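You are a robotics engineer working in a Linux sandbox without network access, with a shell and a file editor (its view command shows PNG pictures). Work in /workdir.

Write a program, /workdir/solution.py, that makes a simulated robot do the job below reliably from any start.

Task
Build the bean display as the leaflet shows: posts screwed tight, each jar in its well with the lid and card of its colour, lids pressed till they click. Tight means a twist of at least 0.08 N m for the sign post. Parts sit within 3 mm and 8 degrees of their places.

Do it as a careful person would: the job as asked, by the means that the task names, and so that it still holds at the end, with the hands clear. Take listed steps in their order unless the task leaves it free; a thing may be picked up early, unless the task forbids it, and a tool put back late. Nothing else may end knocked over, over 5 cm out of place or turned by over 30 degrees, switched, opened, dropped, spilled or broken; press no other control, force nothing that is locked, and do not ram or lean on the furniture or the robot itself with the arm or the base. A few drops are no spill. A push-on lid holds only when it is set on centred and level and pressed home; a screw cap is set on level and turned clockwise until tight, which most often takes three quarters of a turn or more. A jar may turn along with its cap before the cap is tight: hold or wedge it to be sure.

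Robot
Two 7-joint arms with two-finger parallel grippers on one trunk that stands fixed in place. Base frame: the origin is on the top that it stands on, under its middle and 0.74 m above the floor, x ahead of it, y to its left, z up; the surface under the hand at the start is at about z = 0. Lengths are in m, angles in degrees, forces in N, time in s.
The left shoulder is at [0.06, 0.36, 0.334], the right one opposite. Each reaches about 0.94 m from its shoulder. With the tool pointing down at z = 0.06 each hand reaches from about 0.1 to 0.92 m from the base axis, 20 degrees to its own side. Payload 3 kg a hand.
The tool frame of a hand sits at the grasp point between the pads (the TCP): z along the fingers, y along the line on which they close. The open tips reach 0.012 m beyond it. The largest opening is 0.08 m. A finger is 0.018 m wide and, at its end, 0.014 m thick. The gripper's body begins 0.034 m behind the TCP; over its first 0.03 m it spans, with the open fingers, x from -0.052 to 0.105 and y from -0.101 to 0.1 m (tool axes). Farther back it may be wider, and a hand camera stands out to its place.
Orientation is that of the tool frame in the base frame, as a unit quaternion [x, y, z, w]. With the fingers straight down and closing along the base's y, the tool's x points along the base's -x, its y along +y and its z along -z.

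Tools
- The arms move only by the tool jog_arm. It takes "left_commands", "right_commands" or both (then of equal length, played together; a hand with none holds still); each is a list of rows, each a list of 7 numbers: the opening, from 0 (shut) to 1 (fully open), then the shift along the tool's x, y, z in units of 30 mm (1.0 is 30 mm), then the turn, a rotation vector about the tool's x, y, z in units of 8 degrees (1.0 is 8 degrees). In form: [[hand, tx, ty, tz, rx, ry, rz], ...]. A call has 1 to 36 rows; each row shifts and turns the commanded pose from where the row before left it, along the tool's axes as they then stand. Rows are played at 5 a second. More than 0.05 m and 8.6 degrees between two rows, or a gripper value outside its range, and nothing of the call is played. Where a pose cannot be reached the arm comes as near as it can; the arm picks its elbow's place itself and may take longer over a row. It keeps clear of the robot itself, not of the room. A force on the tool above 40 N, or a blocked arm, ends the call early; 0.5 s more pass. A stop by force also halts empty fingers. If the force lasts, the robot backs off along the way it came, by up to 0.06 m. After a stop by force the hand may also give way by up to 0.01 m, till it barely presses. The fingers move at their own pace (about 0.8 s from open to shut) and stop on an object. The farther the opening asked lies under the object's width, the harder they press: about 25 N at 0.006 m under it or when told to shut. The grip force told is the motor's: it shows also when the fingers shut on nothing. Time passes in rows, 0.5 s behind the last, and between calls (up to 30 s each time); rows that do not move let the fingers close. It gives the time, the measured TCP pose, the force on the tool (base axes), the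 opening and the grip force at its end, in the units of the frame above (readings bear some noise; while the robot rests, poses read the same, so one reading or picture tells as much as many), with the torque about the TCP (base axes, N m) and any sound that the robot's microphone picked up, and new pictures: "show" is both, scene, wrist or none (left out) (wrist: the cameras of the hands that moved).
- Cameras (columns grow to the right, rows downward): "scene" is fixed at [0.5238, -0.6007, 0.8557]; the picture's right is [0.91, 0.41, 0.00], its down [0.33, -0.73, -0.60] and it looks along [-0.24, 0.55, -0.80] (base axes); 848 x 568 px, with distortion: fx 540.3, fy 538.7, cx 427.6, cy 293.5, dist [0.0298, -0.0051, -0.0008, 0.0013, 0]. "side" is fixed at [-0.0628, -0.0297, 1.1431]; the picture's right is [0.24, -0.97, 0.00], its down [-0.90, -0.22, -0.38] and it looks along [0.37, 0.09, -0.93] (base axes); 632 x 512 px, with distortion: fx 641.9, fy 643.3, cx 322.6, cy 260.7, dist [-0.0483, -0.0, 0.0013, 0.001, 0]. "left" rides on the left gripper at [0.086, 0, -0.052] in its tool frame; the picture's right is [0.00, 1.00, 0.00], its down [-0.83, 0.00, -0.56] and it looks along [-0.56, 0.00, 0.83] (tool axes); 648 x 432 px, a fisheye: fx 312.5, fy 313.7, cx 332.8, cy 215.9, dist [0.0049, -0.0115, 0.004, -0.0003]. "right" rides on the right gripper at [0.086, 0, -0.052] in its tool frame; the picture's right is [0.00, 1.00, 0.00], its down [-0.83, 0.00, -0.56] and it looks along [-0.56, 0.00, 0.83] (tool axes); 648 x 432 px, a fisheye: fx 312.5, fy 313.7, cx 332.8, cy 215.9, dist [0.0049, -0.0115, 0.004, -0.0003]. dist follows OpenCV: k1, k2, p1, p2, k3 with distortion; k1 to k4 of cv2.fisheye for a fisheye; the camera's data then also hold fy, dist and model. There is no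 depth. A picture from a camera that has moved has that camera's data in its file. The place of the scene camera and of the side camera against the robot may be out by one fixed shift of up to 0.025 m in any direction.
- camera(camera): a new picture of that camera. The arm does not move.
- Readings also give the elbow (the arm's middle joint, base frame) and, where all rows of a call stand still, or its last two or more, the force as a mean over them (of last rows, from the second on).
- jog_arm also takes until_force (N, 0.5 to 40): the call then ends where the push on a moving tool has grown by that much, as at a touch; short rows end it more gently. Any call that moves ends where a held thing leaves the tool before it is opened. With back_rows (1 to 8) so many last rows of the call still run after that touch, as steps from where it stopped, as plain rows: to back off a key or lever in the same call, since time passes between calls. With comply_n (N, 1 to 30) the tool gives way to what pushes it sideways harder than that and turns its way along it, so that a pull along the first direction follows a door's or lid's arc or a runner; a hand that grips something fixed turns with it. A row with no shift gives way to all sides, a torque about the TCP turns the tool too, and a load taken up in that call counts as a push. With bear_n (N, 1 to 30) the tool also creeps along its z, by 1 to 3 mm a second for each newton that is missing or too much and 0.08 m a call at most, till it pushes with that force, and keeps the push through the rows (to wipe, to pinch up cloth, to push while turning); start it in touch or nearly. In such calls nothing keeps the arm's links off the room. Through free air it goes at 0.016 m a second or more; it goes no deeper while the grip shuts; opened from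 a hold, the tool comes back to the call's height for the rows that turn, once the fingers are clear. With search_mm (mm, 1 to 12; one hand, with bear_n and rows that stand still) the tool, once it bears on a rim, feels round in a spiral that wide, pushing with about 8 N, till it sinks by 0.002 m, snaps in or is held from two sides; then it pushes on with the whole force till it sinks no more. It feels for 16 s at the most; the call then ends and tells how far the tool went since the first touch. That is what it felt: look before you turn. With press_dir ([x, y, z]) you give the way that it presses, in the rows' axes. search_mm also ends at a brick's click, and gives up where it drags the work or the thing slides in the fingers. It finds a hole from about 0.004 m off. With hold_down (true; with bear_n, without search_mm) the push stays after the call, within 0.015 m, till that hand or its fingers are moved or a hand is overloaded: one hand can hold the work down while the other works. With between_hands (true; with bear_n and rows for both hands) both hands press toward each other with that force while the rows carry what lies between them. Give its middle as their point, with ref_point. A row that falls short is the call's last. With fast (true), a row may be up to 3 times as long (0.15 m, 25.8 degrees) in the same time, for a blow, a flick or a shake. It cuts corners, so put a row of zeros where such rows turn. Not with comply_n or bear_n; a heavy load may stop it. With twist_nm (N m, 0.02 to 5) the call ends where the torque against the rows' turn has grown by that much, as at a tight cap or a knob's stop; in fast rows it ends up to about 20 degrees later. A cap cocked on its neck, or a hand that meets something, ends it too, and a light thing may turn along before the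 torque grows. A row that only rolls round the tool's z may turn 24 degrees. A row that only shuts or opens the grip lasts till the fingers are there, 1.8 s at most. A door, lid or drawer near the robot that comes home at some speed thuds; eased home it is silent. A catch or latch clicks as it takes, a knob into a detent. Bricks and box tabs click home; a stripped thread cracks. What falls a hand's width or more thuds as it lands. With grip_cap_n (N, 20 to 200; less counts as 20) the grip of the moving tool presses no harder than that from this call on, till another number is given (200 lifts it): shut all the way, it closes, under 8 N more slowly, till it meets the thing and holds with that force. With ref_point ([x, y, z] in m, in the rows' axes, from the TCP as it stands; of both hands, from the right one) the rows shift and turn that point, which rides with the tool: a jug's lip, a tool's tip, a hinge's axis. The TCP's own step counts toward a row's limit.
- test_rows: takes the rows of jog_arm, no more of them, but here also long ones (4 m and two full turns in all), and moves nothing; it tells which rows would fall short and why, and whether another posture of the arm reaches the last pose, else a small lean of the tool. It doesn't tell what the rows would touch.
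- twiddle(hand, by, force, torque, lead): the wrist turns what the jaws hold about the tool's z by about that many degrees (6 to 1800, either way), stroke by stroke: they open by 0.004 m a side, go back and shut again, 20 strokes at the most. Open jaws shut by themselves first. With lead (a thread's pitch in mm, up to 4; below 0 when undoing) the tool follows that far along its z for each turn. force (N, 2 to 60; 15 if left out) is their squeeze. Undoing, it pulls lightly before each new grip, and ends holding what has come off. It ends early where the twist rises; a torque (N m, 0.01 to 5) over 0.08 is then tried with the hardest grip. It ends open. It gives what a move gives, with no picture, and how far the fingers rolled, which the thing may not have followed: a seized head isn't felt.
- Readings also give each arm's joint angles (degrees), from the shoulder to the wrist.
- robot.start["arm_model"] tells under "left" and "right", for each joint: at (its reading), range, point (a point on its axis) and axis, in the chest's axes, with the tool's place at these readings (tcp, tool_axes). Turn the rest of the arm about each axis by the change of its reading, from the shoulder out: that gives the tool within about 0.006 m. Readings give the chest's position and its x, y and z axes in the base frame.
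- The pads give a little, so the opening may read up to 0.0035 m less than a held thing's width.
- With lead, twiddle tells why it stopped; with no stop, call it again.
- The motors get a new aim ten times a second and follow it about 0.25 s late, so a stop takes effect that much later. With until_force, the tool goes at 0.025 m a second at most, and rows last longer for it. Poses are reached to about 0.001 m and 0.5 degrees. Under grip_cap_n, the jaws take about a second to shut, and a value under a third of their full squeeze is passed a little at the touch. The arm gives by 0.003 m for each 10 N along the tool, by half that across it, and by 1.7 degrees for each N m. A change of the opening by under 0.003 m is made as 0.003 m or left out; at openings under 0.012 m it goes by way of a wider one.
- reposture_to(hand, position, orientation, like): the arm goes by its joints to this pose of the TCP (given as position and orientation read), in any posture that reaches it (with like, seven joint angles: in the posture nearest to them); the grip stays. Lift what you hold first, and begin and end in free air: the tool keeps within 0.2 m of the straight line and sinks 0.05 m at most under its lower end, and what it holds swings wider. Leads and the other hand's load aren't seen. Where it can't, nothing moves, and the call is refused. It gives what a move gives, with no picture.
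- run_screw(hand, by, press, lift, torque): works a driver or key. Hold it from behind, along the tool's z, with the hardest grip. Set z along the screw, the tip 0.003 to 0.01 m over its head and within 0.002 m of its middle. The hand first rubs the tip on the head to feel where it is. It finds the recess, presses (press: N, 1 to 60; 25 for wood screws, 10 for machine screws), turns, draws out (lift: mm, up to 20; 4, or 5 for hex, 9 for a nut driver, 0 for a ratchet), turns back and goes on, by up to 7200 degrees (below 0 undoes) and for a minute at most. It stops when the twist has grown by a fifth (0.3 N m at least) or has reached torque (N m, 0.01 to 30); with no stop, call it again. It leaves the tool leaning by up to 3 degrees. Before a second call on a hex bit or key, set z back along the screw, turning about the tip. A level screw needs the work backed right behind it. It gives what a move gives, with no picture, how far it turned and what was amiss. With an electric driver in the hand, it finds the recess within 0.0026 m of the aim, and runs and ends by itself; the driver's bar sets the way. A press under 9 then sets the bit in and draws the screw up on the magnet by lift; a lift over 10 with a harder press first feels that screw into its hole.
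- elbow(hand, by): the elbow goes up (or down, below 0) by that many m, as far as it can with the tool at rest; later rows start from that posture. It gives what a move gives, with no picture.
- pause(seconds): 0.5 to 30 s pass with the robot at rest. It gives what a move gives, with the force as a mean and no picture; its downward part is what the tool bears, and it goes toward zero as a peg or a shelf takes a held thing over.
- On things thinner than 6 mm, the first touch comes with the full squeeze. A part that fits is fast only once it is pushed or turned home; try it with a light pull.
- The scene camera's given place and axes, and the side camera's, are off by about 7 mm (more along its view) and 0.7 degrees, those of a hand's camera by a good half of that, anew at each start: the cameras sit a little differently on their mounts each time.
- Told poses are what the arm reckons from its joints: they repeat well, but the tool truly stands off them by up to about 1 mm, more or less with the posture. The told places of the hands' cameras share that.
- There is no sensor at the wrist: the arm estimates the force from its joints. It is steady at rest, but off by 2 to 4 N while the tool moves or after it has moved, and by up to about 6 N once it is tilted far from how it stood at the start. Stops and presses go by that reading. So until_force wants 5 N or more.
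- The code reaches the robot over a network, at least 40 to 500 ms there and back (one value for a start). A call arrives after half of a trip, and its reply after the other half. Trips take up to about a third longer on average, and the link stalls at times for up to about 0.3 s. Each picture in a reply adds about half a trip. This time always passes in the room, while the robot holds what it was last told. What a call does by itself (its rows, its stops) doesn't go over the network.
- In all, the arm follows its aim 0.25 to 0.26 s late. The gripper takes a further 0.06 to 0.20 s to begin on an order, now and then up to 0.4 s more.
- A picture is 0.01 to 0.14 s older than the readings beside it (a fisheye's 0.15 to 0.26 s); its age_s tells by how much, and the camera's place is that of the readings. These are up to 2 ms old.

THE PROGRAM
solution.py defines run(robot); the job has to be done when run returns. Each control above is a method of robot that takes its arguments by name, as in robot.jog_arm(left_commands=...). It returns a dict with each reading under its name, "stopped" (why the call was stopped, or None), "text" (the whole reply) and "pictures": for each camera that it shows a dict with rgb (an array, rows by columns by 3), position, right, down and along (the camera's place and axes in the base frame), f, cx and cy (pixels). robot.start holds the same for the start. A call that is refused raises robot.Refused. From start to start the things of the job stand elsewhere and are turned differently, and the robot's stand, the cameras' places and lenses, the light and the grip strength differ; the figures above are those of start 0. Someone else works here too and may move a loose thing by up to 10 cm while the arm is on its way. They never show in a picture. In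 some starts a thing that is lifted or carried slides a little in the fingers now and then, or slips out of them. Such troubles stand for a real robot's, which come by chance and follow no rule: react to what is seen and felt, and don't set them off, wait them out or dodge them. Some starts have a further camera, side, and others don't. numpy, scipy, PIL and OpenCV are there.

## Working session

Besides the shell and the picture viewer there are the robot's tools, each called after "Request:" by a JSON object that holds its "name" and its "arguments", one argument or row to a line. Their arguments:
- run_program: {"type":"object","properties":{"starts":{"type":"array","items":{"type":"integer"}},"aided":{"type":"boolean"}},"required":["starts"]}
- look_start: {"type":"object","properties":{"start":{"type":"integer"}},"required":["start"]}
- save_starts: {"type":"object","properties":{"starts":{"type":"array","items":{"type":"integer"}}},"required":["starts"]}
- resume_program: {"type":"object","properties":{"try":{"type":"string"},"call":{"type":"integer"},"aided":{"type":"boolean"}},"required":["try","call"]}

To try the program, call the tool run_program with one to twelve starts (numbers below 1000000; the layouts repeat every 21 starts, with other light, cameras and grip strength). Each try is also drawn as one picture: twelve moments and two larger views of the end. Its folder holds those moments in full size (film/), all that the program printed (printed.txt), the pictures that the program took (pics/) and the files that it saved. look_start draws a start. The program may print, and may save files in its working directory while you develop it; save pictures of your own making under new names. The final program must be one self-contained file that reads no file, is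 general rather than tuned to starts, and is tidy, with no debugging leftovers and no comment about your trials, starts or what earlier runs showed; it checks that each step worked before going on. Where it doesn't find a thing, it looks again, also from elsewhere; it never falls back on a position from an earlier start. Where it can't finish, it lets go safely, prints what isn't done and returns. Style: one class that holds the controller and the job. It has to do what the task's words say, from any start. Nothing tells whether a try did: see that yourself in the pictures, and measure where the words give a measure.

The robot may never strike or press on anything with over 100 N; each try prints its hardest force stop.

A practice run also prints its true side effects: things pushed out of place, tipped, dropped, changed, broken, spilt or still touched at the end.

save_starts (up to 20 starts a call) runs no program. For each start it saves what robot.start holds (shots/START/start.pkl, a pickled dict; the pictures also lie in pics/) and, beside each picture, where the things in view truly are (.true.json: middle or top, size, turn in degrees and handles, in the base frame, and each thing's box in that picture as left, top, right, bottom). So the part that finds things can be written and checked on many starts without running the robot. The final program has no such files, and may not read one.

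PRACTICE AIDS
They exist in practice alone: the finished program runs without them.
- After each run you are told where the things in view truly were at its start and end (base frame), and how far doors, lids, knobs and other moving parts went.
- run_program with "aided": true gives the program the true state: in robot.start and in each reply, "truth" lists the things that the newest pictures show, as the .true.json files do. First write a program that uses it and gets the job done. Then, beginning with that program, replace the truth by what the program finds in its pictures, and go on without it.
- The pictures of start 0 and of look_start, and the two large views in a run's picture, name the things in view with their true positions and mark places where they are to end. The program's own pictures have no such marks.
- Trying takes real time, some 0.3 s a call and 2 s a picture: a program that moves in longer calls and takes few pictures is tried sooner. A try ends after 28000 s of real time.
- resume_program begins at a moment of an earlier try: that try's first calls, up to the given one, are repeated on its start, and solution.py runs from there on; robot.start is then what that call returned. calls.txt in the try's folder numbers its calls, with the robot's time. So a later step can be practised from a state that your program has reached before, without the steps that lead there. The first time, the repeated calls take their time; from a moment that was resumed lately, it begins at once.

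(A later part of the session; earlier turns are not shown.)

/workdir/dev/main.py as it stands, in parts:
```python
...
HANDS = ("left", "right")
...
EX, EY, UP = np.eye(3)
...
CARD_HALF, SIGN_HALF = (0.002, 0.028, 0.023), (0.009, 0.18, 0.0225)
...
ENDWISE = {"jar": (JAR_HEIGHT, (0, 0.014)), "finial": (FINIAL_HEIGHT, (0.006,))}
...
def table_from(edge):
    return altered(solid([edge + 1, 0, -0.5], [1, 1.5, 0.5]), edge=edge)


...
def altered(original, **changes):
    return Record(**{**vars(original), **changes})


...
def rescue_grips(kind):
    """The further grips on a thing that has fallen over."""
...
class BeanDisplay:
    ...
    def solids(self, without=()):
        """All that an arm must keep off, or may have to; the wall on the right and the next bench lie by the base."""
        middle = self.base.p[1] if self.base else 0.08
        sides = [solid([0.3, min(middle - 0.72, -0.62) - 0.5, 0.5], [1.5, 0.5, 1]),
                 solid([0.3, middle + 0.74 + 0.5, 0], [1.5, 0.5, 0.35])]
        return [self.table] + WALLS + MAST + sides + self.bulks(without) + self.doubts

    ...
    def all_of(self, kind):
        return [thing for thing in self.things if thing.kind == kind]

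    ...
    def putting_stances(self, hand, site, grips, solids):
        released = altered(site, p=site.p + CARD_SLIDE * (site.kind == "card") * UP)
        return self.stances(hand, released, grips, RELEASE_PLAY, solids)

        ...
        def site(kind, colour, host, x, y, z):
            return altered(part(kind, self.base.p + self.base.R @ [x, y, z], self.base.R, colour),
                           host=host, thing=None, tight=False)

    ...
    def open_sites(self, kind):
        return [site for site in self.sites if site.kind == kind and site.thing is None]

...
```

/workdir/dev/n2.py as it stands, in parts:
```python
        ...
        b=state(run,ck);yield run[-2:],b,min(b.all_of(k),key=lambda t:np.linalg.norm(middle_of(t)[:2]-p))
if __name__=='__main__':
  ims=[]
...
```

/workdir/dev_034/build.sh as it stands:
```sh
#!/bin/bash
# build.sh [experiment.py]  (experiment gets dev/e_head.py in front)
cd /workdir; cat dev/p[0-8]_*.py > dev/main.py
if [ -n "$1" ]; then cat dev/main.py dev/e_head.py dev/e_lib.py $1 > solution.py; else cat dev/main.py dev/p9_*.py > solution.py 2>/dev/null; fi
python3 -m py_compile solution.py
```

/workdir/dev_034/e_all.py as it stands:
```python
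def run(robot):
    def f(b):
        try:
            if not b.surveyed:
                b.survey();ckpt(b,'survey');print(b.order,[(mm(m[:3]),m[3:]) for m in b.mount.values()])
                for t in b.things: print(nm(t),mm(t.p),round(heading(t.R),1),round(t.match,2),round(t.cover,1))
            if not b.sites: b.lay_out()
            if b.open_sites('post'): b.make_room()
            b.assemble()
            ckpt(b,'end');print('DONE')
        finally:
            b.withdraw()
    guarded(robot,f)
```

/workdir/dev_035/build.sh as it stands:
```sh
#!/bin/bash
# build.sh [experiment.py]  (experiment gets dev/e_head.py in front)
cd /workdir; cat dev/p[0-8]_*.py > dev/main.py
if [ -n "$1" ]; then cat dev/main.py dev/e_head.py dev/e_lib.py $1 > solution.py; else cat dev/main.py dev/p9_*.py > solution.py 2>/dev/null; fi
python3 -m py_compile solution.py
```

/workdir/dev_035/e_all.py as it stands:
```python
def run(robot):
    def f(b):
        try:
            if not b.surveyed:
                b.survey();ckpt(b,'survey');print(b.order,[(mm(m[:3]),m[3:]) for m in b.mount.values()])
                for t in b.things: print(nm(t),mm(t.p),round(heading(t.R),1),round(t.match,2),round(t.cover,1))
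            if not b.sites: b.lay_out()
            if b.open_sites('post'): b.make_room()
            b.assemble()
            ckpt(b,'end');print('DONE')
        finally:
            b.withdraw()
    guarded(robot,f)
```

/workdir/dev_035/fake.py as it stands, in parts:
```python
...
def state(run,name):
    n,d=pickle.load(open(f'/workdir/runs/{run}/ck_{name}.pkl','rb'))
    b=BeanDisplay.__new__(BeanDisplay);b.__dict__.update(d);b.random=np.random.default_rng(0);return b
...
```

View /workdir/runs/064_start159/film.png

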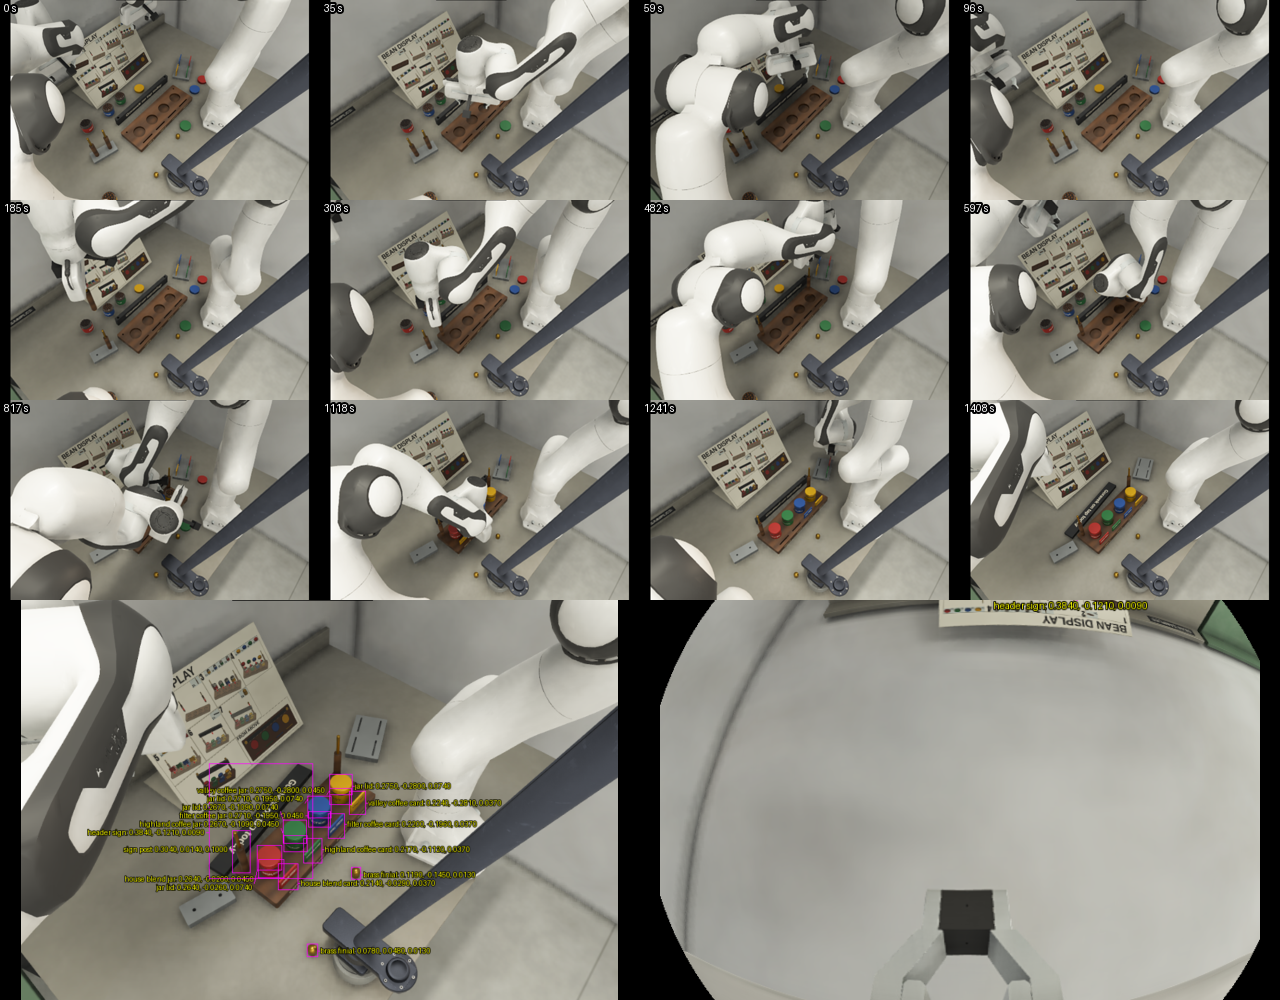

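```bash
cd /workdir && mkdir -p dev_064 && cp dev/p[1-9]_*.py dev_064/ && sed -n 1,112p dev/p1_geom.py && sed -n 330,420p dev/p1_geom.py && cat dev/p5_plan.py && cat dev/fake.py
```

```text
"""Builds the bean display: posts, jars, lids, cards, header sign and finials, in the leaflet's order.

Things are found with the hand cameras, which are calibrated on the display's base. Every grasp and
every way is planned against a model of the arms and of all that stands on the table. Lengths are in
metres and angles in degrees. A thing's frame has its origin in the middle of its underside, z up.
"""
import functools
import heapq
import itertools
from types import SimpleNamespace as Record

import cv2
import numpy as np
from scipy.ndimage import gaussian_filter1d, minimum_filter
from scipy.optimize import least_squares
from scipy.spatial.transform import Rotation

HANDS = ("left", "right")
SIDE = {"left": 1, "right": -1}
COLOURS = ("red", "green", "blue", "yellow")
STEPS = ("post", "jar", "lid", "card", "sign", "finial")
EX, EY, UP = np.eye(3)
FULL_OPENING = 0.08
CAMERA_AT = np.array([0.086, 0.0, -0.052])
CAMERA_ALONG = np.array([-0.562, 0.0, 0.827])
FOLDED = np.array([0.0, -25, 0, 130, 0, 75, 0])
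# Drawn up like this, an arm swings past the mast.
TUCKED = np.array([[turn, -50, 0, 110, 0, 100, -45] for turn in (0, 130)])
# From a wrist that is rolled farther over than this, a load cannot be brought away upright.
WRIST_ROLL = 120
MOST_STRAIN = 3.0
# A way is checked each time that the hand, out to its radius, has moved by this step.
HAND_RADIUS, CHECK_STEP = 0.12, 0.012

# The base, in its own frame: x toward its back, y to the left.
BASE_TOP = 0.028
BASE_HALF = (0.064, 0.185)
HOLE_X, HOLE_Y, HOLE_RADIUS = 0.044, 0.165, 0.0033
WELL_X, WELL_RADIUS, WELL_DEPTH = 0.004, 0.0265, 0.014
SLOT_X, SLOT_HALF, SLOT_DEPTH = -0.047, (0.0025, 0.029), 0.014
STATIONS = (0.126, 0.042, -0.042, -0.126)

# The loose parts.
STUD, WOOD, PIN = 0.010, 0.095, 0.058
WOOD_RADIUS, PIN_RADIUS, CHAMFER = 0.009, 0.004, 0.0018
JAR_RADIUS, JAR_HEIGHT, LABEL = 0.0254, 0.062, (0.014, 0.047)
LID_RADIUS, LID_HEIGHT, LID_DEPTH = 0.026, 0.015, 0.010
FINIAL_RADIUS, FINIAL_HEIGHT, FINIAL_DEPTH = 0.010, 0.026, 0.013
CARD_HALF, SIGN_HALF = (0.002, 0.028, 0.023), (0.009, 0.18, 0.0225)
SIGN_HOLE_RADIUS = 0.005
HOLDER_TOP, RACK_FLOOR = 0.018, 0.005

# The coloured discs of the leaflet's view from above.
DISC_RADIUS, DISC_HEIGHT, DISC_PITCH, LEAFLET_LEAN = 0.0118, 0.0467, 0.0417, 33
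DISCS_AT = np.array([0.026, -0.102, 0.0])

# How each kind is handled: its width between the pads; how deep it goes into its seat, and how far short
# of that it may stop; the turns that leave it the same; the heights and shifts at which it may be gripped.
ROUND, FLAT = np.arange(0, 360, 15), np.array([0, 180])
HANDLING = {kind: Record(**dict(zip(("width", "depth", "short", "turns", "heights", "shifts"), row)))
            for kind, row in {
    "post": (2 * PIN_RADIUS, STUD, 0.005, ROUND, (0.136,), (0, 0.008, -0.008)),
    "jar": (2 * JAR_RADIUS, WELL_DEPTH, 0.003, ROUND, (0.043, 0.049), (0,)),
    "lid": (2 * LID_RADIUS, LID_DEPTH, 0.005, ROUND, (0.0145,), (0, 0.007, -0.007)),
    "card": (2 * CARD_HALF[0], SLOT_DEPTH, 0.002, FLAT, (0.044, 0.049), (0, 0.012, -0.012, 0.022, -0.022)),
    "sign": (2 * SIGN_HALF[0], PIN, 0.003, FLAT, (0.038, 0.044, 0.0495), (0, 0.01, -0.01, 0.02, -0.02)),
    "finial": (2 * FINIAL_RADIUS, FINIAL_DEPTH, 0.004, ROUND, (0.0155, 0.022), (0, 0.004, -0.004, 0.0075, -0.0075)),
    "well": (0.016, WELL_DEPTH, 0.002, ROUND, (0.018,), (0,)),
    "face": (0.016, 0.0, 0.0, ROUND, (0.0,), (0,)),
}.items()}
PITCHES = (0, 15, -15, 30, -30, 42, -42, 52)
# What has fallen over may be gripped at further pitches, at these heights and widths, or from end to
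# end: by its length, with the tool so far off its axis.
SIDEWAYS = (66, 78, 90, -58, -74, 147, -128, 180)
ACROSS = {"post": ((0.115, 2 * PIN_RADIUS), *((height, 2 * WOOD_RADIUS) for height in (0.075, 0.045, 0.02))),
          "jar": ((0.028, 2 * JAR_RADIUS),), "lid": ((-0.002, 2 * LID_RADIUS),)}
ENDWISE = {"jar": (JAR_HEIGHT, (0, 0.014)), "finial": (FINIAL_HEIGHT, (0.006,))}
# How much more an odd grip costs for these kinds; the costs from which a slot, or a plan, is worth avoiding.
FUSSY = {"post": 4, "finial": 3}
AWKWARD_SLOT, AWKWARD_PLAN = 7, 12
# The lids leave the fingers no room to open lower down, so a card slides the last of its way by itself.
CARD_SLIDE = 0.007
# A card that lies flat is pressed so far from its bottom and dragged until so much of it juts out over the
# table's edge. The fingers go down so far beyond it, so wide open, and tip it up by this angle as they shut.
FACE, DRAG_FORCE, JUT, BEYOND, SCOOP_PLAY, SCOOP = 0.02, 10, 0.017, 0.014, 0.066, 30
# The pitches at which the fingertips have a purchase on it; an arm that is folded farther does not press evenly.
DRAG_PITCHES, DRAG_ELBOW = (0, 15, -15, 28, -28), 163
# Room that the fingers leave, and how high over a seat's mouth the hand travels and takes its aim.
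APPROACH_PLAY, RELEASE_PLAY, NARROWEST, RISE, HOVER = 0.016, 0.006, 0.012, 0.055, 0.028
# A load that has moved farther than this in the fingers has slid; it is looked for at these depths.
SLID, SLIDES = 0.005, (-0.01, 0, 0.011, 0.022)
TIGHT, THREAD_PITCH, THREAD_TURN, CLICK_FORCES = 0.08, 1.0, 1000, (16, 23, 30)
# Where a post's stud feels for its hole, along and across the pads.
PECKS = [0.0006 * np.sqrt(k) * np.array([1.4 * np.cos(2.4 * k), 0.7 * np.sin(2.4 * k), 0]) for k in range(18)]
# How far the arm gives for each newton, and how far the rack or the base may be slid out of the robot's way.
GIVE, SHIFT, MOST_SHIFT = 0.0003, 0.032, 0.042
# How far a part that is hemmed in is pushed at a time.
NUDGE = 0.055
PEDESTALS = np.array([[0.06, 0.36, 0], [0.06, -0.36, 0]])
# The robot's words for the stops that were not asked for.
MISHAPS = ("passed its limit", "was blocked", "left the tool")

WANTED = [("post", None, 2), ("finial", None, 2), ("sign", None, 1),
          *((kind, colour, 1) for kind in ("jar", "lid", "card", "disc") for colour in COLOURS)]


# ---------------------------------------------------------------------------------------- geometry

def unit(v):
    return v / (np.linalg.norm(v, axis=-1, keepdims=True) + 1e-12)


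def apart(a, b):
    """How far two poses are apart, with a turn counted at a lever of 5 cm."""
    return np.linalg.norm(a.p - b.p) + 0.05 * np.radians(np.linalg.norm(turn_vector(a.R @ b.R.T)))


def settle(thing, site):
    thing.p, thing.R, thing.sunk, thing.host = site.p, site.R, site.sunk, site.host


def is_in(thing, site):
    """Whether a thing is straight in a site's seat, if not yet quite home."""
    off = middle_of(thing) - middle_of(site)
    high = HANDLING[site.kind].short + 0.002 + CARD_SLIDE * (site.kind == "card")
    return np.linalg.norm(off[:2]) < 0.004 and off[2] < high and lean(site.R.T @ thing.R) < 6


def altered(original, **changes):
    return Record(**{**vars(original), **changes})


def root(thing):
    """What a thing sits on in the end, short of the table."""
    return thing if thing.host is None else root(thing.host)


def off_robot(point):
    """The level direction away from the nearest of the robot's mast and pedestals."""
    return unit(min([point * [1, 1, 0], *((point - PEDESTALS) * [1, 1, 0])], key=np.linalg.norm))


def midway(things, lengthwise):
    """The pose on the table amid some things, with its y along the given direction."""
    return (np.mean([thing.p for thing in things], 0) * [1, 1, 0],
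            spin(UP, np.degrees(np.arctan2(-lengthwise[0], lengthwise[1]))))


def grip_at(place, R, width, cost):
    """A grip, as the thing's pose in the tool frame, from the tool's pose in the thing's."""
    return Record(p=-R.T @ place, R=R.T, width=width, cost=cost)


def grips_for(kind, pitches=PITCHES):
    """The grips on a thing that stands, the plainest first."""
    how, grips = HANDLING[kind], []
    for height, shift, pitch in itertools.product(how.heights, how.shifts, pitches):
        R = pointing_down(90, pitch)
        lowest = 0.0025 + 0.012 * abs(R[2, 2]) + 0.009 * abs(R[2, 0])
        cost = abs(pitch) / 20 + abs(shift) / (max(how.shifts) or 1) * 0.8 + abs(height - how.heights[0]) / 0.007
        grips.append(grip_at([0, shift, max(height, lowest)], R, how.width, cost * FUSSY.get(kind, 1)))
    return sorted(grips, key=lambda grip: grip.cost)


def rescue_grips(kind):
    """The further grips on a thing that has fallen over."""
    length, offsets = ENDWISE.get(kind, (0, ()))
    grips = [altered(grip, cost=3 + grip.cost / 8) for grip in grips_for(kind, SIDEWAYS)]
    for (height, width), pitch in itertools.product(ACROSS.get(kind, ()), (-42, *SIDEWAYS)):
        grips += [grip_at([0, shift, height], pointing_down(90, pitch), width, 6)
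                  for shift in ((0.008, -0.008) if pitch < 180 else (0,))]
    for offset, pitch in itertools.product(offsets, PITCHES):
        grips.append(grip_at([offset, 0, length / 2], spin(EY, 90) @ pointing_down(90, pitch), length, 7))
    return grips


def batches(grips):
    """The grips in batches of like cost and width, the plainest first."""
    def likeness(grip):
        return grip.cost >= 1, grip.cost >= 2.5, grip.width

    return [list(batch) for _, batch in itertools.groupby(sorted(grips, key=likeness), likeness)]


def tool_at(thing, grip, turns):
    """The tool's poses for a grip on a thing, turned about the thing's axis."""
    R = thing.R @ spin(UP, turns) @ grip.R.T
    return thing.p - R @ grip.p, R


# -------------------------------------------------------------------------------------- kinematics

def arm_from(start, hand):
    """An arm's joints and the balls that stand for its links, in the base frame."""
    model = start["arm_model"][hand]
    chest, origin = np.array(start["chest axes"]).T, np.array(start["chest position"])
    point, axis = np.array(model["point"]) @ chest.T + origin, unit(np.array(model["axis"]) @ chest.T)
    R = Rotation.from_matrix(chest @ np.array(model["tool_axes"]).T).as_matrix()
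    tcp = chest @ model["tcp"] + origin
    shoulder, upper, elbow, wrist = point[1], point[2], point[3], point[5]
    forearm = axis[4] * np.sign(axis[4] @ (elbow - wrist))
    inner = -SIDE[hand] * axis[5]
    links = [(1, balls_along(shoulder - 0.07 * axis[1], shoulder + 0.07 * axis[1], 0.064, 3)),

    # ------------------------------------------------------------------------------------ planning

    def distaste(self, hand, q):
        """The added cost of postures that are like those from which the hand has failed."""
        return sum(6 * np.exp(-((q - tried) ** 2).sum(1) / 40 ** 2) for tried in self.balked[hand])

    def stances(self, hand, thing, grips, play, solids):
        """For each of some equally wide grips, the easiest way, if any, for a hand to come straight down to a thing."""
        how, arm = HANDLING[thing.kind], self.arms[hand]
        p, R = (np.concatenate(column) for column in zip(*(tool_at(thing, grip, how.turns) for grip in grips)))
        rise = (how.depth + RISE) * UP
        balls = hand_balls(hand, max(grips[0].width + play, NARROWEST))
        lowest = (R[:, 2] @ balls[:, :3].T - balls[:, 3]).min(1) + p[:, 2]
        clear, cost = np.flatnonzero((lowest > 0) | (p[:, 0] < self.table.edge)), np.zeros(len(p))
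        centres = balls[:, :3] @ np.swapaxes(R[clear], 1, 2) + p[clear, None]
        near = [body for body in solids + FEET if distance_to(body, p[0]) < 0.25]
        for body in sorted(near, key=lambda body: distance_to(body, p[0])):
            gap = np.min([gap_to([body], centres + share * rise, balls[:, 3], 0.02)
                          for share in (0, 0.15, 0.4, 0.7, 1)], 0)
            cost[clear] += 3 * (1 - gap / 0.02) ** 4 * (body is not self.table)
            clear, centres = clear[gap > 0.001], centres[gap > 0.001]
            if not len(clear):
                return []
        p, R = p[clear], R[clear]
        above, effort = self.postures_for(hand, p + rise, R, solids)
        below, reached = solve_arm(arm, above, p, R, 12, ease=False)
        reached &= self.arm_gap(hand, below, solids, False) > 0
        middle = middle_of(thing)
        unseen = hidden(middle, p + rise + R @ CAMERA_AT, [body for body in near if distance_to(body, middle) > 0.005])
        cost = (cost[clear] + np.where(reached, (effort + strain(arm, below)) / 2, np.inf) + unseen
                + np.linalg.norm(above - self.joints(hand), axis=1) / 500 + self.distaste(hand, above))
        best = {clear[i] // len(how.turns): i for i in np.argsort(-cost) if np.isfinite(cost[i])}
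        return [Record(hand=hand, grip=grips[number], turn=how.turns[clear[i] % len(how.turns)], above=above[i],
                       below=below[i], play=play, cost=cost[i]) for number, i in best.items()]

    def putting_stances(self, hand, site, grips, solids):
        released = altered(site, p=site.p + CARD_SLIDE * (site.kind == "card") * UP)
        return self.stances(hand, released, grips, RELEASE_PLAY, solids)

    def plan(self, thing, site, solids, choice=None, play=None):
        """The best stance from which to take a thing so that it can also be put on a site, or None."""
        play, plans = play or APPROACH_PLAY / (1 + (root(thing) is self.base)), []
        for grips in batches(choice or grips_for(thing.kind) + (rescue_grips(thing.kind) if is_fallen(thing) else [])):
            for hand in HANDS if all(plan.cost > 2 * min(grips[0].cost, 2.5) + 2 for plan in plans) else ():
                takes = self.stances(hand, thing, grips, play, solids + bulk_of(thing))
                puts = takes and self.putting_stances(hand, site, [take.grip for take in takes], solids)
                plans += [altered(take, cost=take.grip.cost + take.cost + put.cost, site=site, put=put)
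                          for take in takes for put in puts if put.grip is take.grip]
        return min(plans, key=lambda plan: plan.cost + 2 * is_shallow(thing, plan.grip), default=None)

    def easiest_stance(self, thing, grips, solids):
        """The best stance of either hand from which to grip a thing where it is, or None."""
        stances = [stance for hand in HANDS
                   for stance in self.stances(hand, thing, grips, APPROACH_PLAY, solids + bulk_of(thing))]
        return min(stances, key=lambda stance: stance.cost + stance.grip.cost, default=None)

    def standing_on(self, site):
        return [thing for thing in self.all_of(site.kind) if np.linalg.norm(thing.p - site.p) < 0.012]

    def open_spots(self, thing, R, solids, count):
        """The roomiest sites on the table for a thing that is turned so."""
        spots = np.mgrid[0.12:0.56:0.02, -0.48:0.49:0.02, :1].reshape(3, -1).T + self.base.p * EY
        balls, pattern = balls_of(thing.kind), laid(thing, np.zeros(3), R)
        room = gap_to(solids[1:] + FEET, spots[:, None] + pattern.p + balls[:, :3] @ R.T, balls[:, 3], 0.09)
        chosen = []
        for i in np.argsort(0.1 * np.linalg.norm(spots - [0.38, self.base.p[1], 0], axis=1) - room):
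            if room[i] > 0.015 and len(chosen) < count and all(np.linalg.norm(spots[i] - p) > 0.1 for p in chosen):
                chosen.append(spots[i])
        return [part(thing.kind, p + pattern.p, R, thing.colour) for p in chosen]

    def spare_sites(self, thing, site, solids, lying=False):
        """Where a thing can be put down meanwhile: a card or a post in a free seat, others on open table.

        The sites on which it would lie, if it may, come last: on its side, and then still upside down.
        """
        if thing.kind in ("card", "post"):
            spares = [altered(other) for other in self.sites + self.berths
                      if other.kind == thing.kind and other is not site and not self.standing_on(other)]
        else:
            spares = self.open_spots(thing, midway([thing], thing.R[:, 1])[1], solids, 5)
        for turn in (0, 180, 90, 270, 45, 225, 135, 315) if lying and thing.kind != "card" else ():
            spares += self.open_spots(thing, spin(UP, turn) @ spin(EY, 90), solids, 2)
        return spares + (self.open_spots(thing, spin(EY, 180), solids, 3) if lying and is_overturned(thing) else [])

    def relay(self, thing, site, solids, later, limit=np.inf, lying=False):
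        """A plan that takes a thing to a spare site from which, among the later solids, it can go on."""
        for spare in self.spare_sites(thing, site, solids + later[1:], lying):
            plan = self.plan(thing, spare, solids)
            onward = plan and plan.cost < limit and (
                self.plan(spare, site, later) or is_fallen(spare) and self.relay(spare, site, later, later))
            if onward and onward.cost < limit or plan and is_overturned(spare):
                return plan
        return None
from off import *
class Fake:
    class Refused(Exception): pass
    def __init__(s,st):
        s.start=pickle.load(open(f'/workdir/shots/{st}/start.pkl','rb'))
def world(st):
    b=BeanDisplay(Fake(st));T=truths(st)
    sg=[t for t in T if t[0]=='sign'][0][2]
    b.base=part('base',[0.255 if sg[0]>.34 else .205,0.03-0.05*round((0.03-sg[1])/.05),0]);b.things=[b.base]
    lids=list(COLOURS)
    for k,c,p,yaw in T:
        if k=='post':
            d=spin(UP,yaw)@EX
            b.things+=[part('post',np.r_[p[:2],.018]),part('post',np.r_[p[:2],.018]+.06*d)]
        elif k=='lid': b.things.append(part(k,p*[1,1,0],colour=lids.pop()))
        elif k=='card': b.things.append(part(k,np.r_[p[:2],.005],spin(UP,yaw+90),c))
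        elif k=='sign': b.things.append(part(k,p*[1,1,0],spin(UP,yaw+90)))
        else: b.things.append(part(k,p*[1,1,0],colour=c))
    posts, cards = b.all_of("post"), b.all_of("card")
    b.things += [part("holder", *midway(posts, posts[0].p - posts[1].p)),part("rack", *midway(cards, sum(card.R[:, 1] for card in cards))),part('leaflet',[b.base.p[0]+.245,b.base.p[1],0])]
    for t in posts: t.host=b.all_of('holder')[0]
    for t in cards: t.host=b.all_of('rack')[0]
    b.surveyed=True;b.order=list(COLOURS)
    return b,T
def steps(b):
    for t,y in zip(b.all_of('post'),(HOLE_Y,-HOLE_Y)): yield t,b.site('post',None,HOLE_X,y,BASE_TOP)
    for k,x,z in (('jar',WELL_X,BASE_TOP-WELL_DEPTH),('lid',WELL_X,BASE_TOP-WELL_DEPTH+JAR_HEIGHT-LID_DEPTH),('card',SLOT_X,BASE_TOP-SLOT_DEPTH)):
        for c,y in zip(b.order,STATIONS): yield [t for t in b.all_of(k) if t.colour==c][0],b.site(k,c,x,y,z)
    yield b.all_of('sign')[0],b.site('sign',None,HOLE_X,0,BASE_TOP+WOOD)
    for t,y in zip(b.all_of('finial'),(HOLE_Y,-HOLE_Y)): yield t,b.site('finial',None,HOLE_X,y,BASE_TOP+WOOD+PIN-FINIAL_DEPTH)
def pitch_of(g): return round(np.degrees(np.arcsin(-g.R[0,2])))

def state(run,name):
    n,d=pickle.load(open(f'/workdir/runs/{run}/ck_{name}.pkl','rb'))
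    b=BeanDisplay.__new__(BeanDisplay);b.__dict__.update(d);b.random=np.random.default_rng(0);return b
def one(b,k,c): return [t for t in b.all_of(k) if t.colour==c][0]
```

```bash
cd /workdir && grep -H "== sign" runs/0[3-6]*/log.txt 2>/dev/null | sed 's/runs\///; s/\/log.txt:.*ckpt / /; s/==.*->//' | awk '{split($1,a,"start"); print a[2]%21, $0}' | cut -c1-75 | sort -n -s -k1,1 | awk '{l[$1]=$0} END{for(k in l) print l[k]}' | sort -n; sed -n 84,295p dev/p3_motion.py
```

```text
0 053_start126 528  [298.5  30.  123.1] left pitch 0 grip [  0.  -10.   49.
1 053_start127 564  [ 299.3 -119.6  122.9] left pitch 0 grip [ 0.   0.  49.
2 053_start128 496  [ 312.7 -151.   123. ] left pitch 0 grip [  0.  -10.   
3 053_start129 569  [ 269.3 -128.2  123. ] right pitch 0 grip [ 0.  10.  49
4 056_start67 435  [ 308.8 -152.6  123. ] right pitch 0 grip [ 0.   0.  49.
5 053_start131 808  [ 295.8 -150.7  123. ] left pitch 0 grip [ 0.  10.  49.
6 033_start69 510  [ 310.6 -150.3  123. ] right pitch 0 grip [ 0.  10.  49.
7 050_start112 546  [ 301.8 -143.2  123. ] right pitch 0 grip [ 0.   0.  49
8 056_start71 903  [300.5 -19.  123.1] right pitch 0 grip [ 0. 10. 44.] cos
9 056_start72 493  [266.  -76.1 123. ] right pitch 0 grip [ 0.   0.  49.5] 
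10 050_start115 546  [298.9 -71.  123.2] right pitch 0 grip [ 0.   0.  49.5
11 063_start158 571  [300.  130.7 123. ] right pitch 0 grip [ 0.   0.  49.5
12 064_start159 580  [ 309.8 -150.8  123. ] right pitch 0 grip [ 0.   0.  4
13 056_start76 561  [299.4 -21.2 123.3] right pitch -15 grip [-0. -0. 38.] 
14 056_start77 509  [ 309.9 -149.1  123. ] left pitch 0 grip [ 0.   0.  49.
15 056_start78 416  [300.3 128.9 122.9] left pitch 0 grip [ 0.  20.  49.5] 
16 056_start79 481  [ 310. -151.  123.] left pitch 0 grip [ 0.   0.  49.5] 
17 053_start122 491  [298.3 -21.4 123.1] left pitch 0 grip [  0.  -10.   49
18 053_start123 519  [299.  -70.1 123.4] right pitch 0 grip [  0.  -20.   4
19 053_start124 522  [298.1  30.3 123.1] right pitch 0 grip [ 0.   0.  49.5
20 034_start83 566  [299.7  31.4 123.1] right pitch 0 grip [  0.  -10.   49
        return self.stand(hand, **options)

    # ---------------------------------------------------------------------------------- clearances

    def in_hands(self):
        """The things that the hands hold, brought up to where they now are."""
        for hand, thing in self.held.items():
            if thing is not None:
                p, R = self.pose(hand)
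                thing.p, thing.R = p + R @ thing.grip.p, R @ thing.grip.R
        return [thing for thing in self.held.values() if thing is not None]

    def bulks(self, without=(), within=None):
        """The solids of all that stands about, less the given things and those right at a point."""
        gone = [*without, *self.held.values()]
        return [piece for thing in self.things if not any(thing is other for other in gone)
                for piece in bulk_of(thing) if within is None or distance_to(piece, within) > 0.01]

    def solids(self, without=()):
        """All that an arm must keep off, or may have to; the wall on the right and the next bench lie by the base."""
        middle = self.base.p[1] if self.base else 0.08
        sides = [solid([0.3, min(middle - 0.72, -0.62) - 0.5, 0.5], [1.5, 0.5, 1]),
                 solid([0.3, middle + 0.74 + 0.5, 0], [1.5, 0.5, 0.35])]
        return [self.table] + WALLS + MAST + sides + self.bulks(without) + self.doubts

    def load_balls(self, hand):
        """The hand and what it holds, with room for that to slide down, in the tool frame."""
        thing = self.held[hand]
        if thing is None:
            return hand_balls(hand, self.opening[hand])
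        balls = balls_of(thing.kind)
        balls = np.vstack([balls, balls[balls[:, 2] < balls[:, 2].min() + 0.001] - [0, 0, 0.012, 0]])
        balls[:, :3] = balls[:, :3] @ thing.grip.R.T + thing.grip.p
        return np.vstack([hand_balls(hand, self.width(hand)), balls])

    def hand_gap(self, balls, p, R, solids):
        return gap_to(solids + FEET, balls[:, :3] @ np.swapaxes(R, 1, 2) + p[:, None], balls[:, 3])

    def arm_gap(self, hand, q, solids, other=True):
        """How clear the links are of the room, and they and the hand of the robot, less a margin.

        The other arm counts as it stands, not at all, or in the given postures.
        """
        arm = self.arms[hand]
        p, R = tool_pose(arm, q)
        coarse = hand_balls(hand, FULL_OPENING)
        coarse = np.vstack([coarse[coarse[:, 3] > 0.012], [[0, y, -0.005, 0.02] for y in (-0.045, 0, 0.045)]])
        centres = np.concatenate([link_balls(arm, q), coarse[:, :3] @ np.swapaxes(R, 1, 2) + p[:, None]], 1)
        radii = np.r_[arm.balls[:, 3], coarse[:, 3]]
        link = np.r_[arm.link, np.full(len(coarse), 6)]
        upper, lower, stout = link <= 1, link >= 5, (link >= 4) & (radii > 0.04)
        gaps = [gap_to(solids, centres[:, link < 6], radii[link < 6]),
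                gap_to(FEET, centres[:, stout], radii[stout]),
                gap_between(centres[:, lower], radii[lower], centres[:, upper], radii[upper])]
        if other is not False:
            mate = self.mate(hand)
            mate_arm, postures = self.arms[mate], np.atleast_2d(self.joints(mate) if other is True else other)
            load = self.load_balls(mate)
            load = load[(load[:, 3] > 0.0085) | (np.arange(len(load)) % 12 == 0)]
            for links, mate_p, mate_R in zip(link_balls(mate_arm, postures), *tool_pose(mate_arm, postures)):
                gaps.append(gap_between(centres, radii, np.vstack([links, load[:, :3] @ mate_R.T + mate_p]),
                                        np.r_[mate_arm.balls[:, 3], load[:, 3]]) - 0.01)
        return np.min(gaps, 0) - 0.008

    def posture_gap(self, hand, q, other=True):
        solids = self.solids()
        return np.minimum(self.arm_gap(hand, q, solids, other),
                          self.hand_gap(self.load_balls(hand), *tool_pose(self.arms[hand], q), solids))

    @staticmethod
    def mate(hand):
        return HANDS[1 - HANDS.index(hand)]

    def postures_for(self, hand, p, R, solids, other=False):
        """For each pose the easiest clear posture, and its cost, which is infinite if there is none."""
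        arm = self.arms[hand]
        seeds = seed_postures(arm, hand, p, R)
        count = seeds.shape[1]
        q, reached = solve_arm(arm, seeds.reshape(-1, 7), np.repeat(p, count, 0), np.repeat(R, count, 0))
        reached &= (np.abs(q[:, 4]) < WRIST_ROLL) & (strain(arm, q) < MOST_STRAIN)
        cost = np.full(len(q), np.inf)
        if reached.any():
            gap = self.arm_gap(hand, q[reached], solids, other)
            cost[reached] = np.where(gap > 0, strain(arm, q[reached]) + 2 * np.clip(1 - gap / 0.03, 0, 1), np.inf)
        best = cost.reshape(-1, count).argmin(1) + count * np.arange(len(p))
        return q[best], cost[best]

    # ----------------------------------------------------------------------------------- long ways

    def upright(self, hand, q, p, R):
        """Postures near q that bring the tool to the poses, but for the tilt that keeps its load upright."""
        return solve_arm(self.arms[hand], q, p, levelled(R, self.held[hand].grip.R[:, 2]), 15)[0]

    def leg(self, hand, a, b, sway):
        """Postures from a to b, close enough to check; what is carried leans by no more than a sway."""
        arm, thing = self.arms[hand], self.held[hand]
        hops = int(np.ceil(max(1, np.max(np.abs(b - a) / [40, 40, 50, 40, 60, 50, 110]))))
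        stops = np.linspace(a, b, hops + 1)
        while True:
            sweeps = (np.linalg.norm(np.diff(tool_pose(arm, stops)[0], axis=0), axis=1)
                      + HAND_RADIUS * np.radians(np.abs(np.diff(stops, axis=0)).max(1)))
            dense = np.concatenate([np.linspace(u, v, 4 + int(sweep / CHECK_STEP), endpoint=False)
                                    for u, v, sweep in zip(stops, stops[1:], sweeps)])
            if thing is None or lean(tool_pose(arm, dense)[1] @ thing.grip.R).max() < sway + lean(
                    tool_pose(arm, stops[[0, -1]])[1] @ thing.grip.R).max():
                return stops[1:], dense
            if len(stops) > 9:
                return None
            stops = np.linspace(a, b, 2 * len(stops) - 1)
            stops[1:-1] = self.upright(hand, stops[1:-1], *tool_pose(arm, stops[1:-1]))

    def way_points(self, hand, start, goal, spread, margin):
        """Postures through which a way may lead: over both ends, between them, at random and the way the arm came."""
        arm, thing = self.arms[hand], self.held[hand]
        share = np.r_[0, 0, 0, 1, 1, 1, 0.5, 0.5, 0.5, self.random.random(spread)]
        q = start + share[:, None] * (goal - start)
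        p, R = tool_pose(arm, q)
        p[:, 2] += np.r_[[0.06, 0.12, 0.2] * 3, self.random.uniform(0.05, 0.3, spread)]
        p[9:, :2] += self.random.normal([0.05, 0], 0.1, (spread, 2))
        behind = np.flatnonzero(p[:6, 0] < 0)
        q[9:] += self.random.random((spread, 1)) ** 2 * (FOLDED - q[9:]) * [0.5, 1, 1, 1, 1, 1, 0]
        loose = thing is None or lean(R[:6] @ thing.grip.R).max() > 25
        q = solve_arm(arm, q, p, R, 15)[0] if loose else self.upright(hand, q, p, R)
        passing = [solve_arm(arm, q[behind], p[behind] + x * EX, R[behind], 15)[0] for x in (0.08, 0.16, 0.24)
                   ] + [TUCKED] if len(behind) else []
        q = np.vstack([q, *self.trail[hand][-10:], *passing])
        level = loose or lean(tool_pose(arm, q)[1] @ thing.grip.R) < 5
        return q[level & (self.posture_gap(hand, q) > margin)]

    def find_way(self, hand, goal):
        """The stops of a short clear way to a posture, or None."""
        start = self.joints(hand)
        ends = self.posture_gap(hand, np.array([start, goal]))
        for spread, margin in ((0, 0.02), (25, 0.02), (50, 0.012), (80, 0.006)) if ends[1] > 0 else ():
            sway = 10 if margin == 0.02 or getattr(self.held[hand], "kind", None) == "jar" else 60
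            nodes = np.vstack([start, goal, self.way_points(hand, start, goal, spread, margin)])
            gaps = self.posture_gap(hand, nodes)
            queue, done = [(0.0, 0.0, 0, 0, [])], set()
            while queue:
                _, length, node, before, stops = heapq.heappop(queue)
                if node in done:
                    continue
                if node != before:
                    leg = self.leg(hand, nodes[before], nodes[node], sway)
                    if leg is None:
                        continue
                    gain = 0.0015 * np.arange(len(leg[1])) - 0.003
                    needed = np.minimum(margin, np.minimum(gaps[before] + gain, gaps[node] + gain[::-1]))
                    if (self.posture_gap(hand, leg[1]) < needed).any():
                        continue
                    stops = stops + list(leg[0])
                if node == 1:
                    return stops
                done.add(node)
                for onward in set(range(len(nodes))) - done:
                    so_far = length + np.linalg.norm(nodes[onward] - nodes[node]) + 15
                    heapq.heappush(queue, (so_far + np.linalg.norm(nodes[onward] - goal), so_far, onward, node, stops))
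        return None

    def give_way(self, hand, posture):
        """Folds an arm up where it is far from the other, as that stands and on its way to a posture."""
        arm, mate = self.arms[hand], self.mate(hand)
        choices = np.array([[turn, lift, 0, elbow, 0, 85, 0] for turn in range(-80, 61, 20)
                            for lift, elbow in ((-40, 135), (-35, 95), (-20, 70))], float)
        if self.held[hand] is not None:
            choices = self.upright(hand, choices, *tool_pose(arm, choices))
        way = np.linspace(self.joints(mate), posture, 4)
        others = np.vstack([*link_balls(self.arms[mate], way), tool_pose(self.arms[mate], way)[0]])
        own = np.concatenate([link_balls(arm, choices)[:, arm.link >= 3], tool_pose(arm, choices)[0][:, None]], 1)
        away = gap_between(own, np.zeros(own.shape[1]), others, 0.0)
        room = [self.arm_gap(mate, posture[None], [], choice)[0] for choice in choices]
        cost = (np.linalg.norm(choices - self.joints(hand), axis=1) / 2000 - np.minimum(away, 0.45)
                - 20 * np.minimum(room, 0.025))
        clear = self.posture_gap(hand, choices) > 0.03
        return any(np.abs(goal - self.joints(hand)).max() < 10 or self.follow(hand, self.find_way(hand, goal))
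                   for goal in choices[clear][np.argsort(cost[clear])][:3])

    def travel(self, hand, goal, beside=False):
        """Takes the arm to a posture, beside the other or with that out of the way; whether it got there."""
        mate, load = self.mate(hand), self.held[hand]
        far = np.abs(goal - self.joints(hand)).max() > 8
        for attempt in range(1 if beside else 3):
            if (far or attempt) and not beside and not self.give_way(mate, goal) and load is None:
                self.give_way(hand, self.joints(mate))
                self.give_way(mate, goal)
            if self.follow(hand, self.find_way(hand, goal)):
                return True
            if load is not None and not self.holds(hand, load.kind):
                break
        return False

    def follow(self, hand, stops):
        return stops is not None and all(self.hop(hand, q) for q in stops)

    def hop(self, hand, q, halvings=2):
        """Goes by the joints to a near posture; in shorter hops if the robot refuses.

        Where the hand runs into something, all the room around and beneath it is in doubt.
        """
        p, R = tool_pose(self.arms[hand], q[None])
        self.watcher = None if self.watcher == hand else self.watcher
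        try:
            reply = self.call("reposture_to", hand=hand, position=p[0].tolist(), like=q.tolist(),
                              orientation=Rotation.from_matrix(R[0]).as_quat().tolist())
        except self.robot.Refused:
            return halvings > 0 and all(self.hop(hand, stop, halvings - 1) for stop in ((self.joints(hand) + q) / 2, q))
        self.aim[hand] = self.pose(hand) if reply["stopped"] else (p[0], R[0])
        if MISHAPS[0] in str(reply["stopped"]):
            x, y, z = self.pose(hand)[0]
            self.doubts.append(cylinder(2 * HAND_RADIUS, -z, z, x, y))
        self.trail[hand].append(self.joints(hand))
        return not reply["stopped"]
```

```bash
cd /workdir && dev/build.sh dev/e_all.py && cd dev && cat > fs.py <<'P'
from fake import *
import sys
CK="053_start126 528,053_start127 564,053_start128 496,053_start129 569,056_start67 435,053_start131 808,033_start69 510,050_start112 546,056_start71 903,056_start72 493,050_start115 546,063_start158 571,063_start159 580,056_start76 561,056_start77 509,056_start78 416,056_start79 481,053_start122 491,053_start123 519,053_start124 522,034_start83 566".split(',')
def load(i):
    b=state(*CK[i].split());b.doubts=[];b.balked={h:[] for h in HANDS}
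    if not hasattr(b,'table') or not hasattr(b.table,'edge'): b.table=table_from(-.088)
    return b
if __name__=='__main__':
  ENDWISE['sign']=(2*SIGN_HALF[2],(0.006,0.009))
  for i in range(21):
    b=load(i);t=b.all_of('sign')[0];site=b.open_sites('sign')[0];p0=t.p
    G=[g for g in rescue_grips('sign') if g.width>.03]
    st=[s for h in HANDS for s in b.putting_stances(h,site,G,b.solids([t]))]
    hi=[s for h in HANDS for s in b.putting_stances(h,altered(site,p=site.p+.043*UP),G,b.solids([t]))]
    f=lambda st:[(s.hand[0],int(s.turn),round(float(s.cost),1)) for s in sorted(st,key=lambda s:s.cost)[:3]]
    print(i,site.p.round(2),'sign',p0.round(2),'leaflet',b.all_of('leaflet')[0].p.round(2),len(st),f(st),'| high',len(hi),f(hi))
P
python3 fs.py
```

```text
0 [0.3  0.03 0.12] sign [0.37 0.03 0.  ] leaflet [ 0.5  -0.02  0.  ] 16 [('r', 0, 0.3), ('r', 0, 0.3), ('r', 0, 0.3)] | high 28 [('r', 0, 0.3), ('r', 0, 0.3), ('r', 0, 0.3)]
1 [ 0.3  -0.12  0.12] sign [ 0.36 -0.1   0.  ] leaflet [ 0.5  -0.13  0.  ] 16 [('r', 0, 0.2), ('r', 0, 0.2), ('r', 0, 0.2)] | high 28 [('r', 0, 0.2), ('r', 0, 0.2), ('r', 0, 0.2)]
2 [ 0.31 -0.15  0.12] sign [ 0.37 -0.16  0.  ] leaflet [ 0.49 -0.14  0.  ] 8 [('r', 0, 0.4), ('r', 0, 0.4), ('r', 0, 0.4)] | high 20 [('r', 0, 0.4), ('r', 0, 0.4), ('r', 0, 0.4)]
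3 [ 0.27 -0.13  0.12] sign [ 0.31 -0.12  0.  ] leaflet [ 0.45 -0.07  0.  ] 8 [('r', 0, 0.3), ('r', 0, 0.3), ('r', 0, 0.3)] | high 20 [('r', 0, 0.3), ('r', 0, 0.3), ('r', 0, 0.3)]
4 [ 0.31 -0.15  0.12] sign [ 0.36 -0.18  0.  ] leaflet [ 0.51 -0.16  0.  ] 16 [('r', 0, 0.2), ('r', 0, 0.2), ('r', 0, 0.2)] | high 27 [('r', 0, 0.2), ('r', 0, 0.2), ('r', 0, 0.2)]
5 [ 0.3  -0.15  0.12] sign [ 0.35 -0.16  0.  ] leaflet [ 0.51 -0.15  0.  ] 16 [('r', 0, 0.3), ('r', 0, 0.3), ('r', 0, 0.3)] | high 28 [('r', 0, 0.3), ('r', 0, 0.3), ('r', 0, 0.3)]
6 [ 0.31 -0.15  0.12] sign [ 0.36 -0.15  0.  ] leaflet [ 0.52 -0.14  0.  ] 15 [('r', 0, 0.2), ('r', 0, 0.2), ('r', 0, 0.2)] | high 28 [('r', 0, 0.2), ('r', 0, 0.2), ('r', 0, 0.2)]
7 [ 0.3  -0.14  0.12] sign [ 0.36 -0.17  0.  ] leaflet [ 0.52 -0.19  0.  ] 16 [('r', 0, 0.3), ('r', 0, 0.3), ('r', 0, 0.3)] | high 29 [('r', 0, 0.3), ('r', 0, 0.3), ('r', 0, 0.3)]
8 [ 0.3  -0.02  0.12] sign [0.36 0.   0.  ] leaflet [ 0.51 -0.02  0.  ] 20 [('r', 0, 0.3), ('r', 0, 0.3), ('r', 0, 0.3)] | high 32 [('r', 0, 0.3), ('r', 0, 0.3), ('r', 0, 0.3)]
9 [ 0.27 -0.08  0.12] sign [ 0.32 -0.    0.  ] leaflet [ 0.46 -0.05  0.  ] 16 [('r', 0, 0.3), ('r', 0, 0.3), ('r', 0, 0.3)] | high 24 [('r', 0, 0.3), ('r', 0, 0.3), ('r', 0, 0.3)]
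10 [ 0.3  -0.07  0.12] sign [ 0.37 -0.07  0.  ] leaflet [ 0.51 -0.05  0.  ] 20 [('r', 0, 0.3), ('r', 0, 0.3), ('r', 0, 0.3)] | high 32 [('r', 0, 0.3), ('r', 0, 0.3), ('r', 0, 0.3)]
11 [0.3  0.13 0.12] sign [0.35 0.11 0.  ] leaflet [0.47 0.12 0.  ] 7 [('l', 0, 0.6), ('l', 0, 0.6), ('r', 0, 0.8)] | high 20 [('l', 0, 0.6), ('l', 0, 0.6), ('l', 0, 0.6)]
12 [ 0.31 -0.15  0.12] sign [ 0.38 -0.19  0.  ] leaflet [ 0.52 -0.21  0.  ] 16 [('r', 0, 0.3), ('r', 0, 0.3), ('r', 0, 0.3)] | high 27 [('r', 0, 0.3), ('r', 0, 0.3), ('r', 0, 0.3)]
13 [ 0.3  -0.02  0.12] sign [ 0.39 -0.03  0.  ] leaflet [ 0.52 -0.06  0.  ] 24 [('r', 0, 0.4), ('r', 0, 0.4), ('r', 0, 0.4)] | high 32 [('r', 0, 0.4), ('r', 0, 0.4), ('r', 0, 0.4)]
14 [ 0.31 -0.15  0.12] sign [ 0.38 -0.09  0.  ] leaflet [ 0.51 -0.21  0.  ] 13 [('r', 0, 0.2), ('r', 0, 0.2), ('r', 0, 0.2)] | high 26 [('r', 0, 0.2), ('r', 0, 0.2), ('r', 0, 0.2)]
15 [0.3  0.13 0.12] sign [0.35 0.13 0.  ] leaflet [0.53 0.08 0.  ] 24 [('l', 0, 0.4), ('l', 0, 0.4), ('l', 0, 0.4)] | high 28 [('l', 0, 0.4), ('l', 0, 0.4), ('l', 0, 0.4)]
16 [ 0.31 -0.15  0.12] sign [ 0.36 -0.17  0.  ] leaflet [ 0.5  -0.16  0.  ] 14 [('r', 0, 0.3), ('r', 0, 0.3), ('r', 0, 0.3)] | high 22 [('r', 0, 0.3), ('r', 0, 0.3), ('r', 0, 0.3)]
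17 [ 0.3  -0.02  0.12] sign [ 0.37 -0.01  0.  ] leaflet [0.52 0.01 0.  ] 20 [('r', 0, 0.4), ('r', 0, 0.4), ('r', 0, 0.4)] | high 32 [('r', 0, 0.4), ('r', 0, 0.4), ('r', 0, 0.4)]
18 [ 0.3  -0.07  0.12] sign [ 0.36 -0.07  0.  ] leaflet [ 0.52 -0.06  0.  ] 20 [('r', 0, 0.3), ('r', 0, 0.3), ('r', 0, 0.3)] | high 32 [('r', 0, 0.3), ('r', 0, 0.3), ('r', 0, 0.3)]
19 [0.3  0.03 0.12] sign [0.35 0.05 0.  ] leaflet [0.52 0.02 0.  ] 20 [('l', 0, 0.1), ('l', 0, 0.1), ('r', 0, 0.4)] | high 32 [('l', 0, 0.2), ('l', 0, 0.2), ('r', 0, 0.4)]
20 [0.3  0.03 0.12] sign [0.36 0.03 0.  ] leaflet [0.5  0.09 0.  ] 16 [('r', 0, 0.5), ('r', 0, 0.5), ('r', 0, 0.5)] | high 26 [('r', 0, 0.5), ('r', 0, 0.5), ('r', 0, 0.5)]
```

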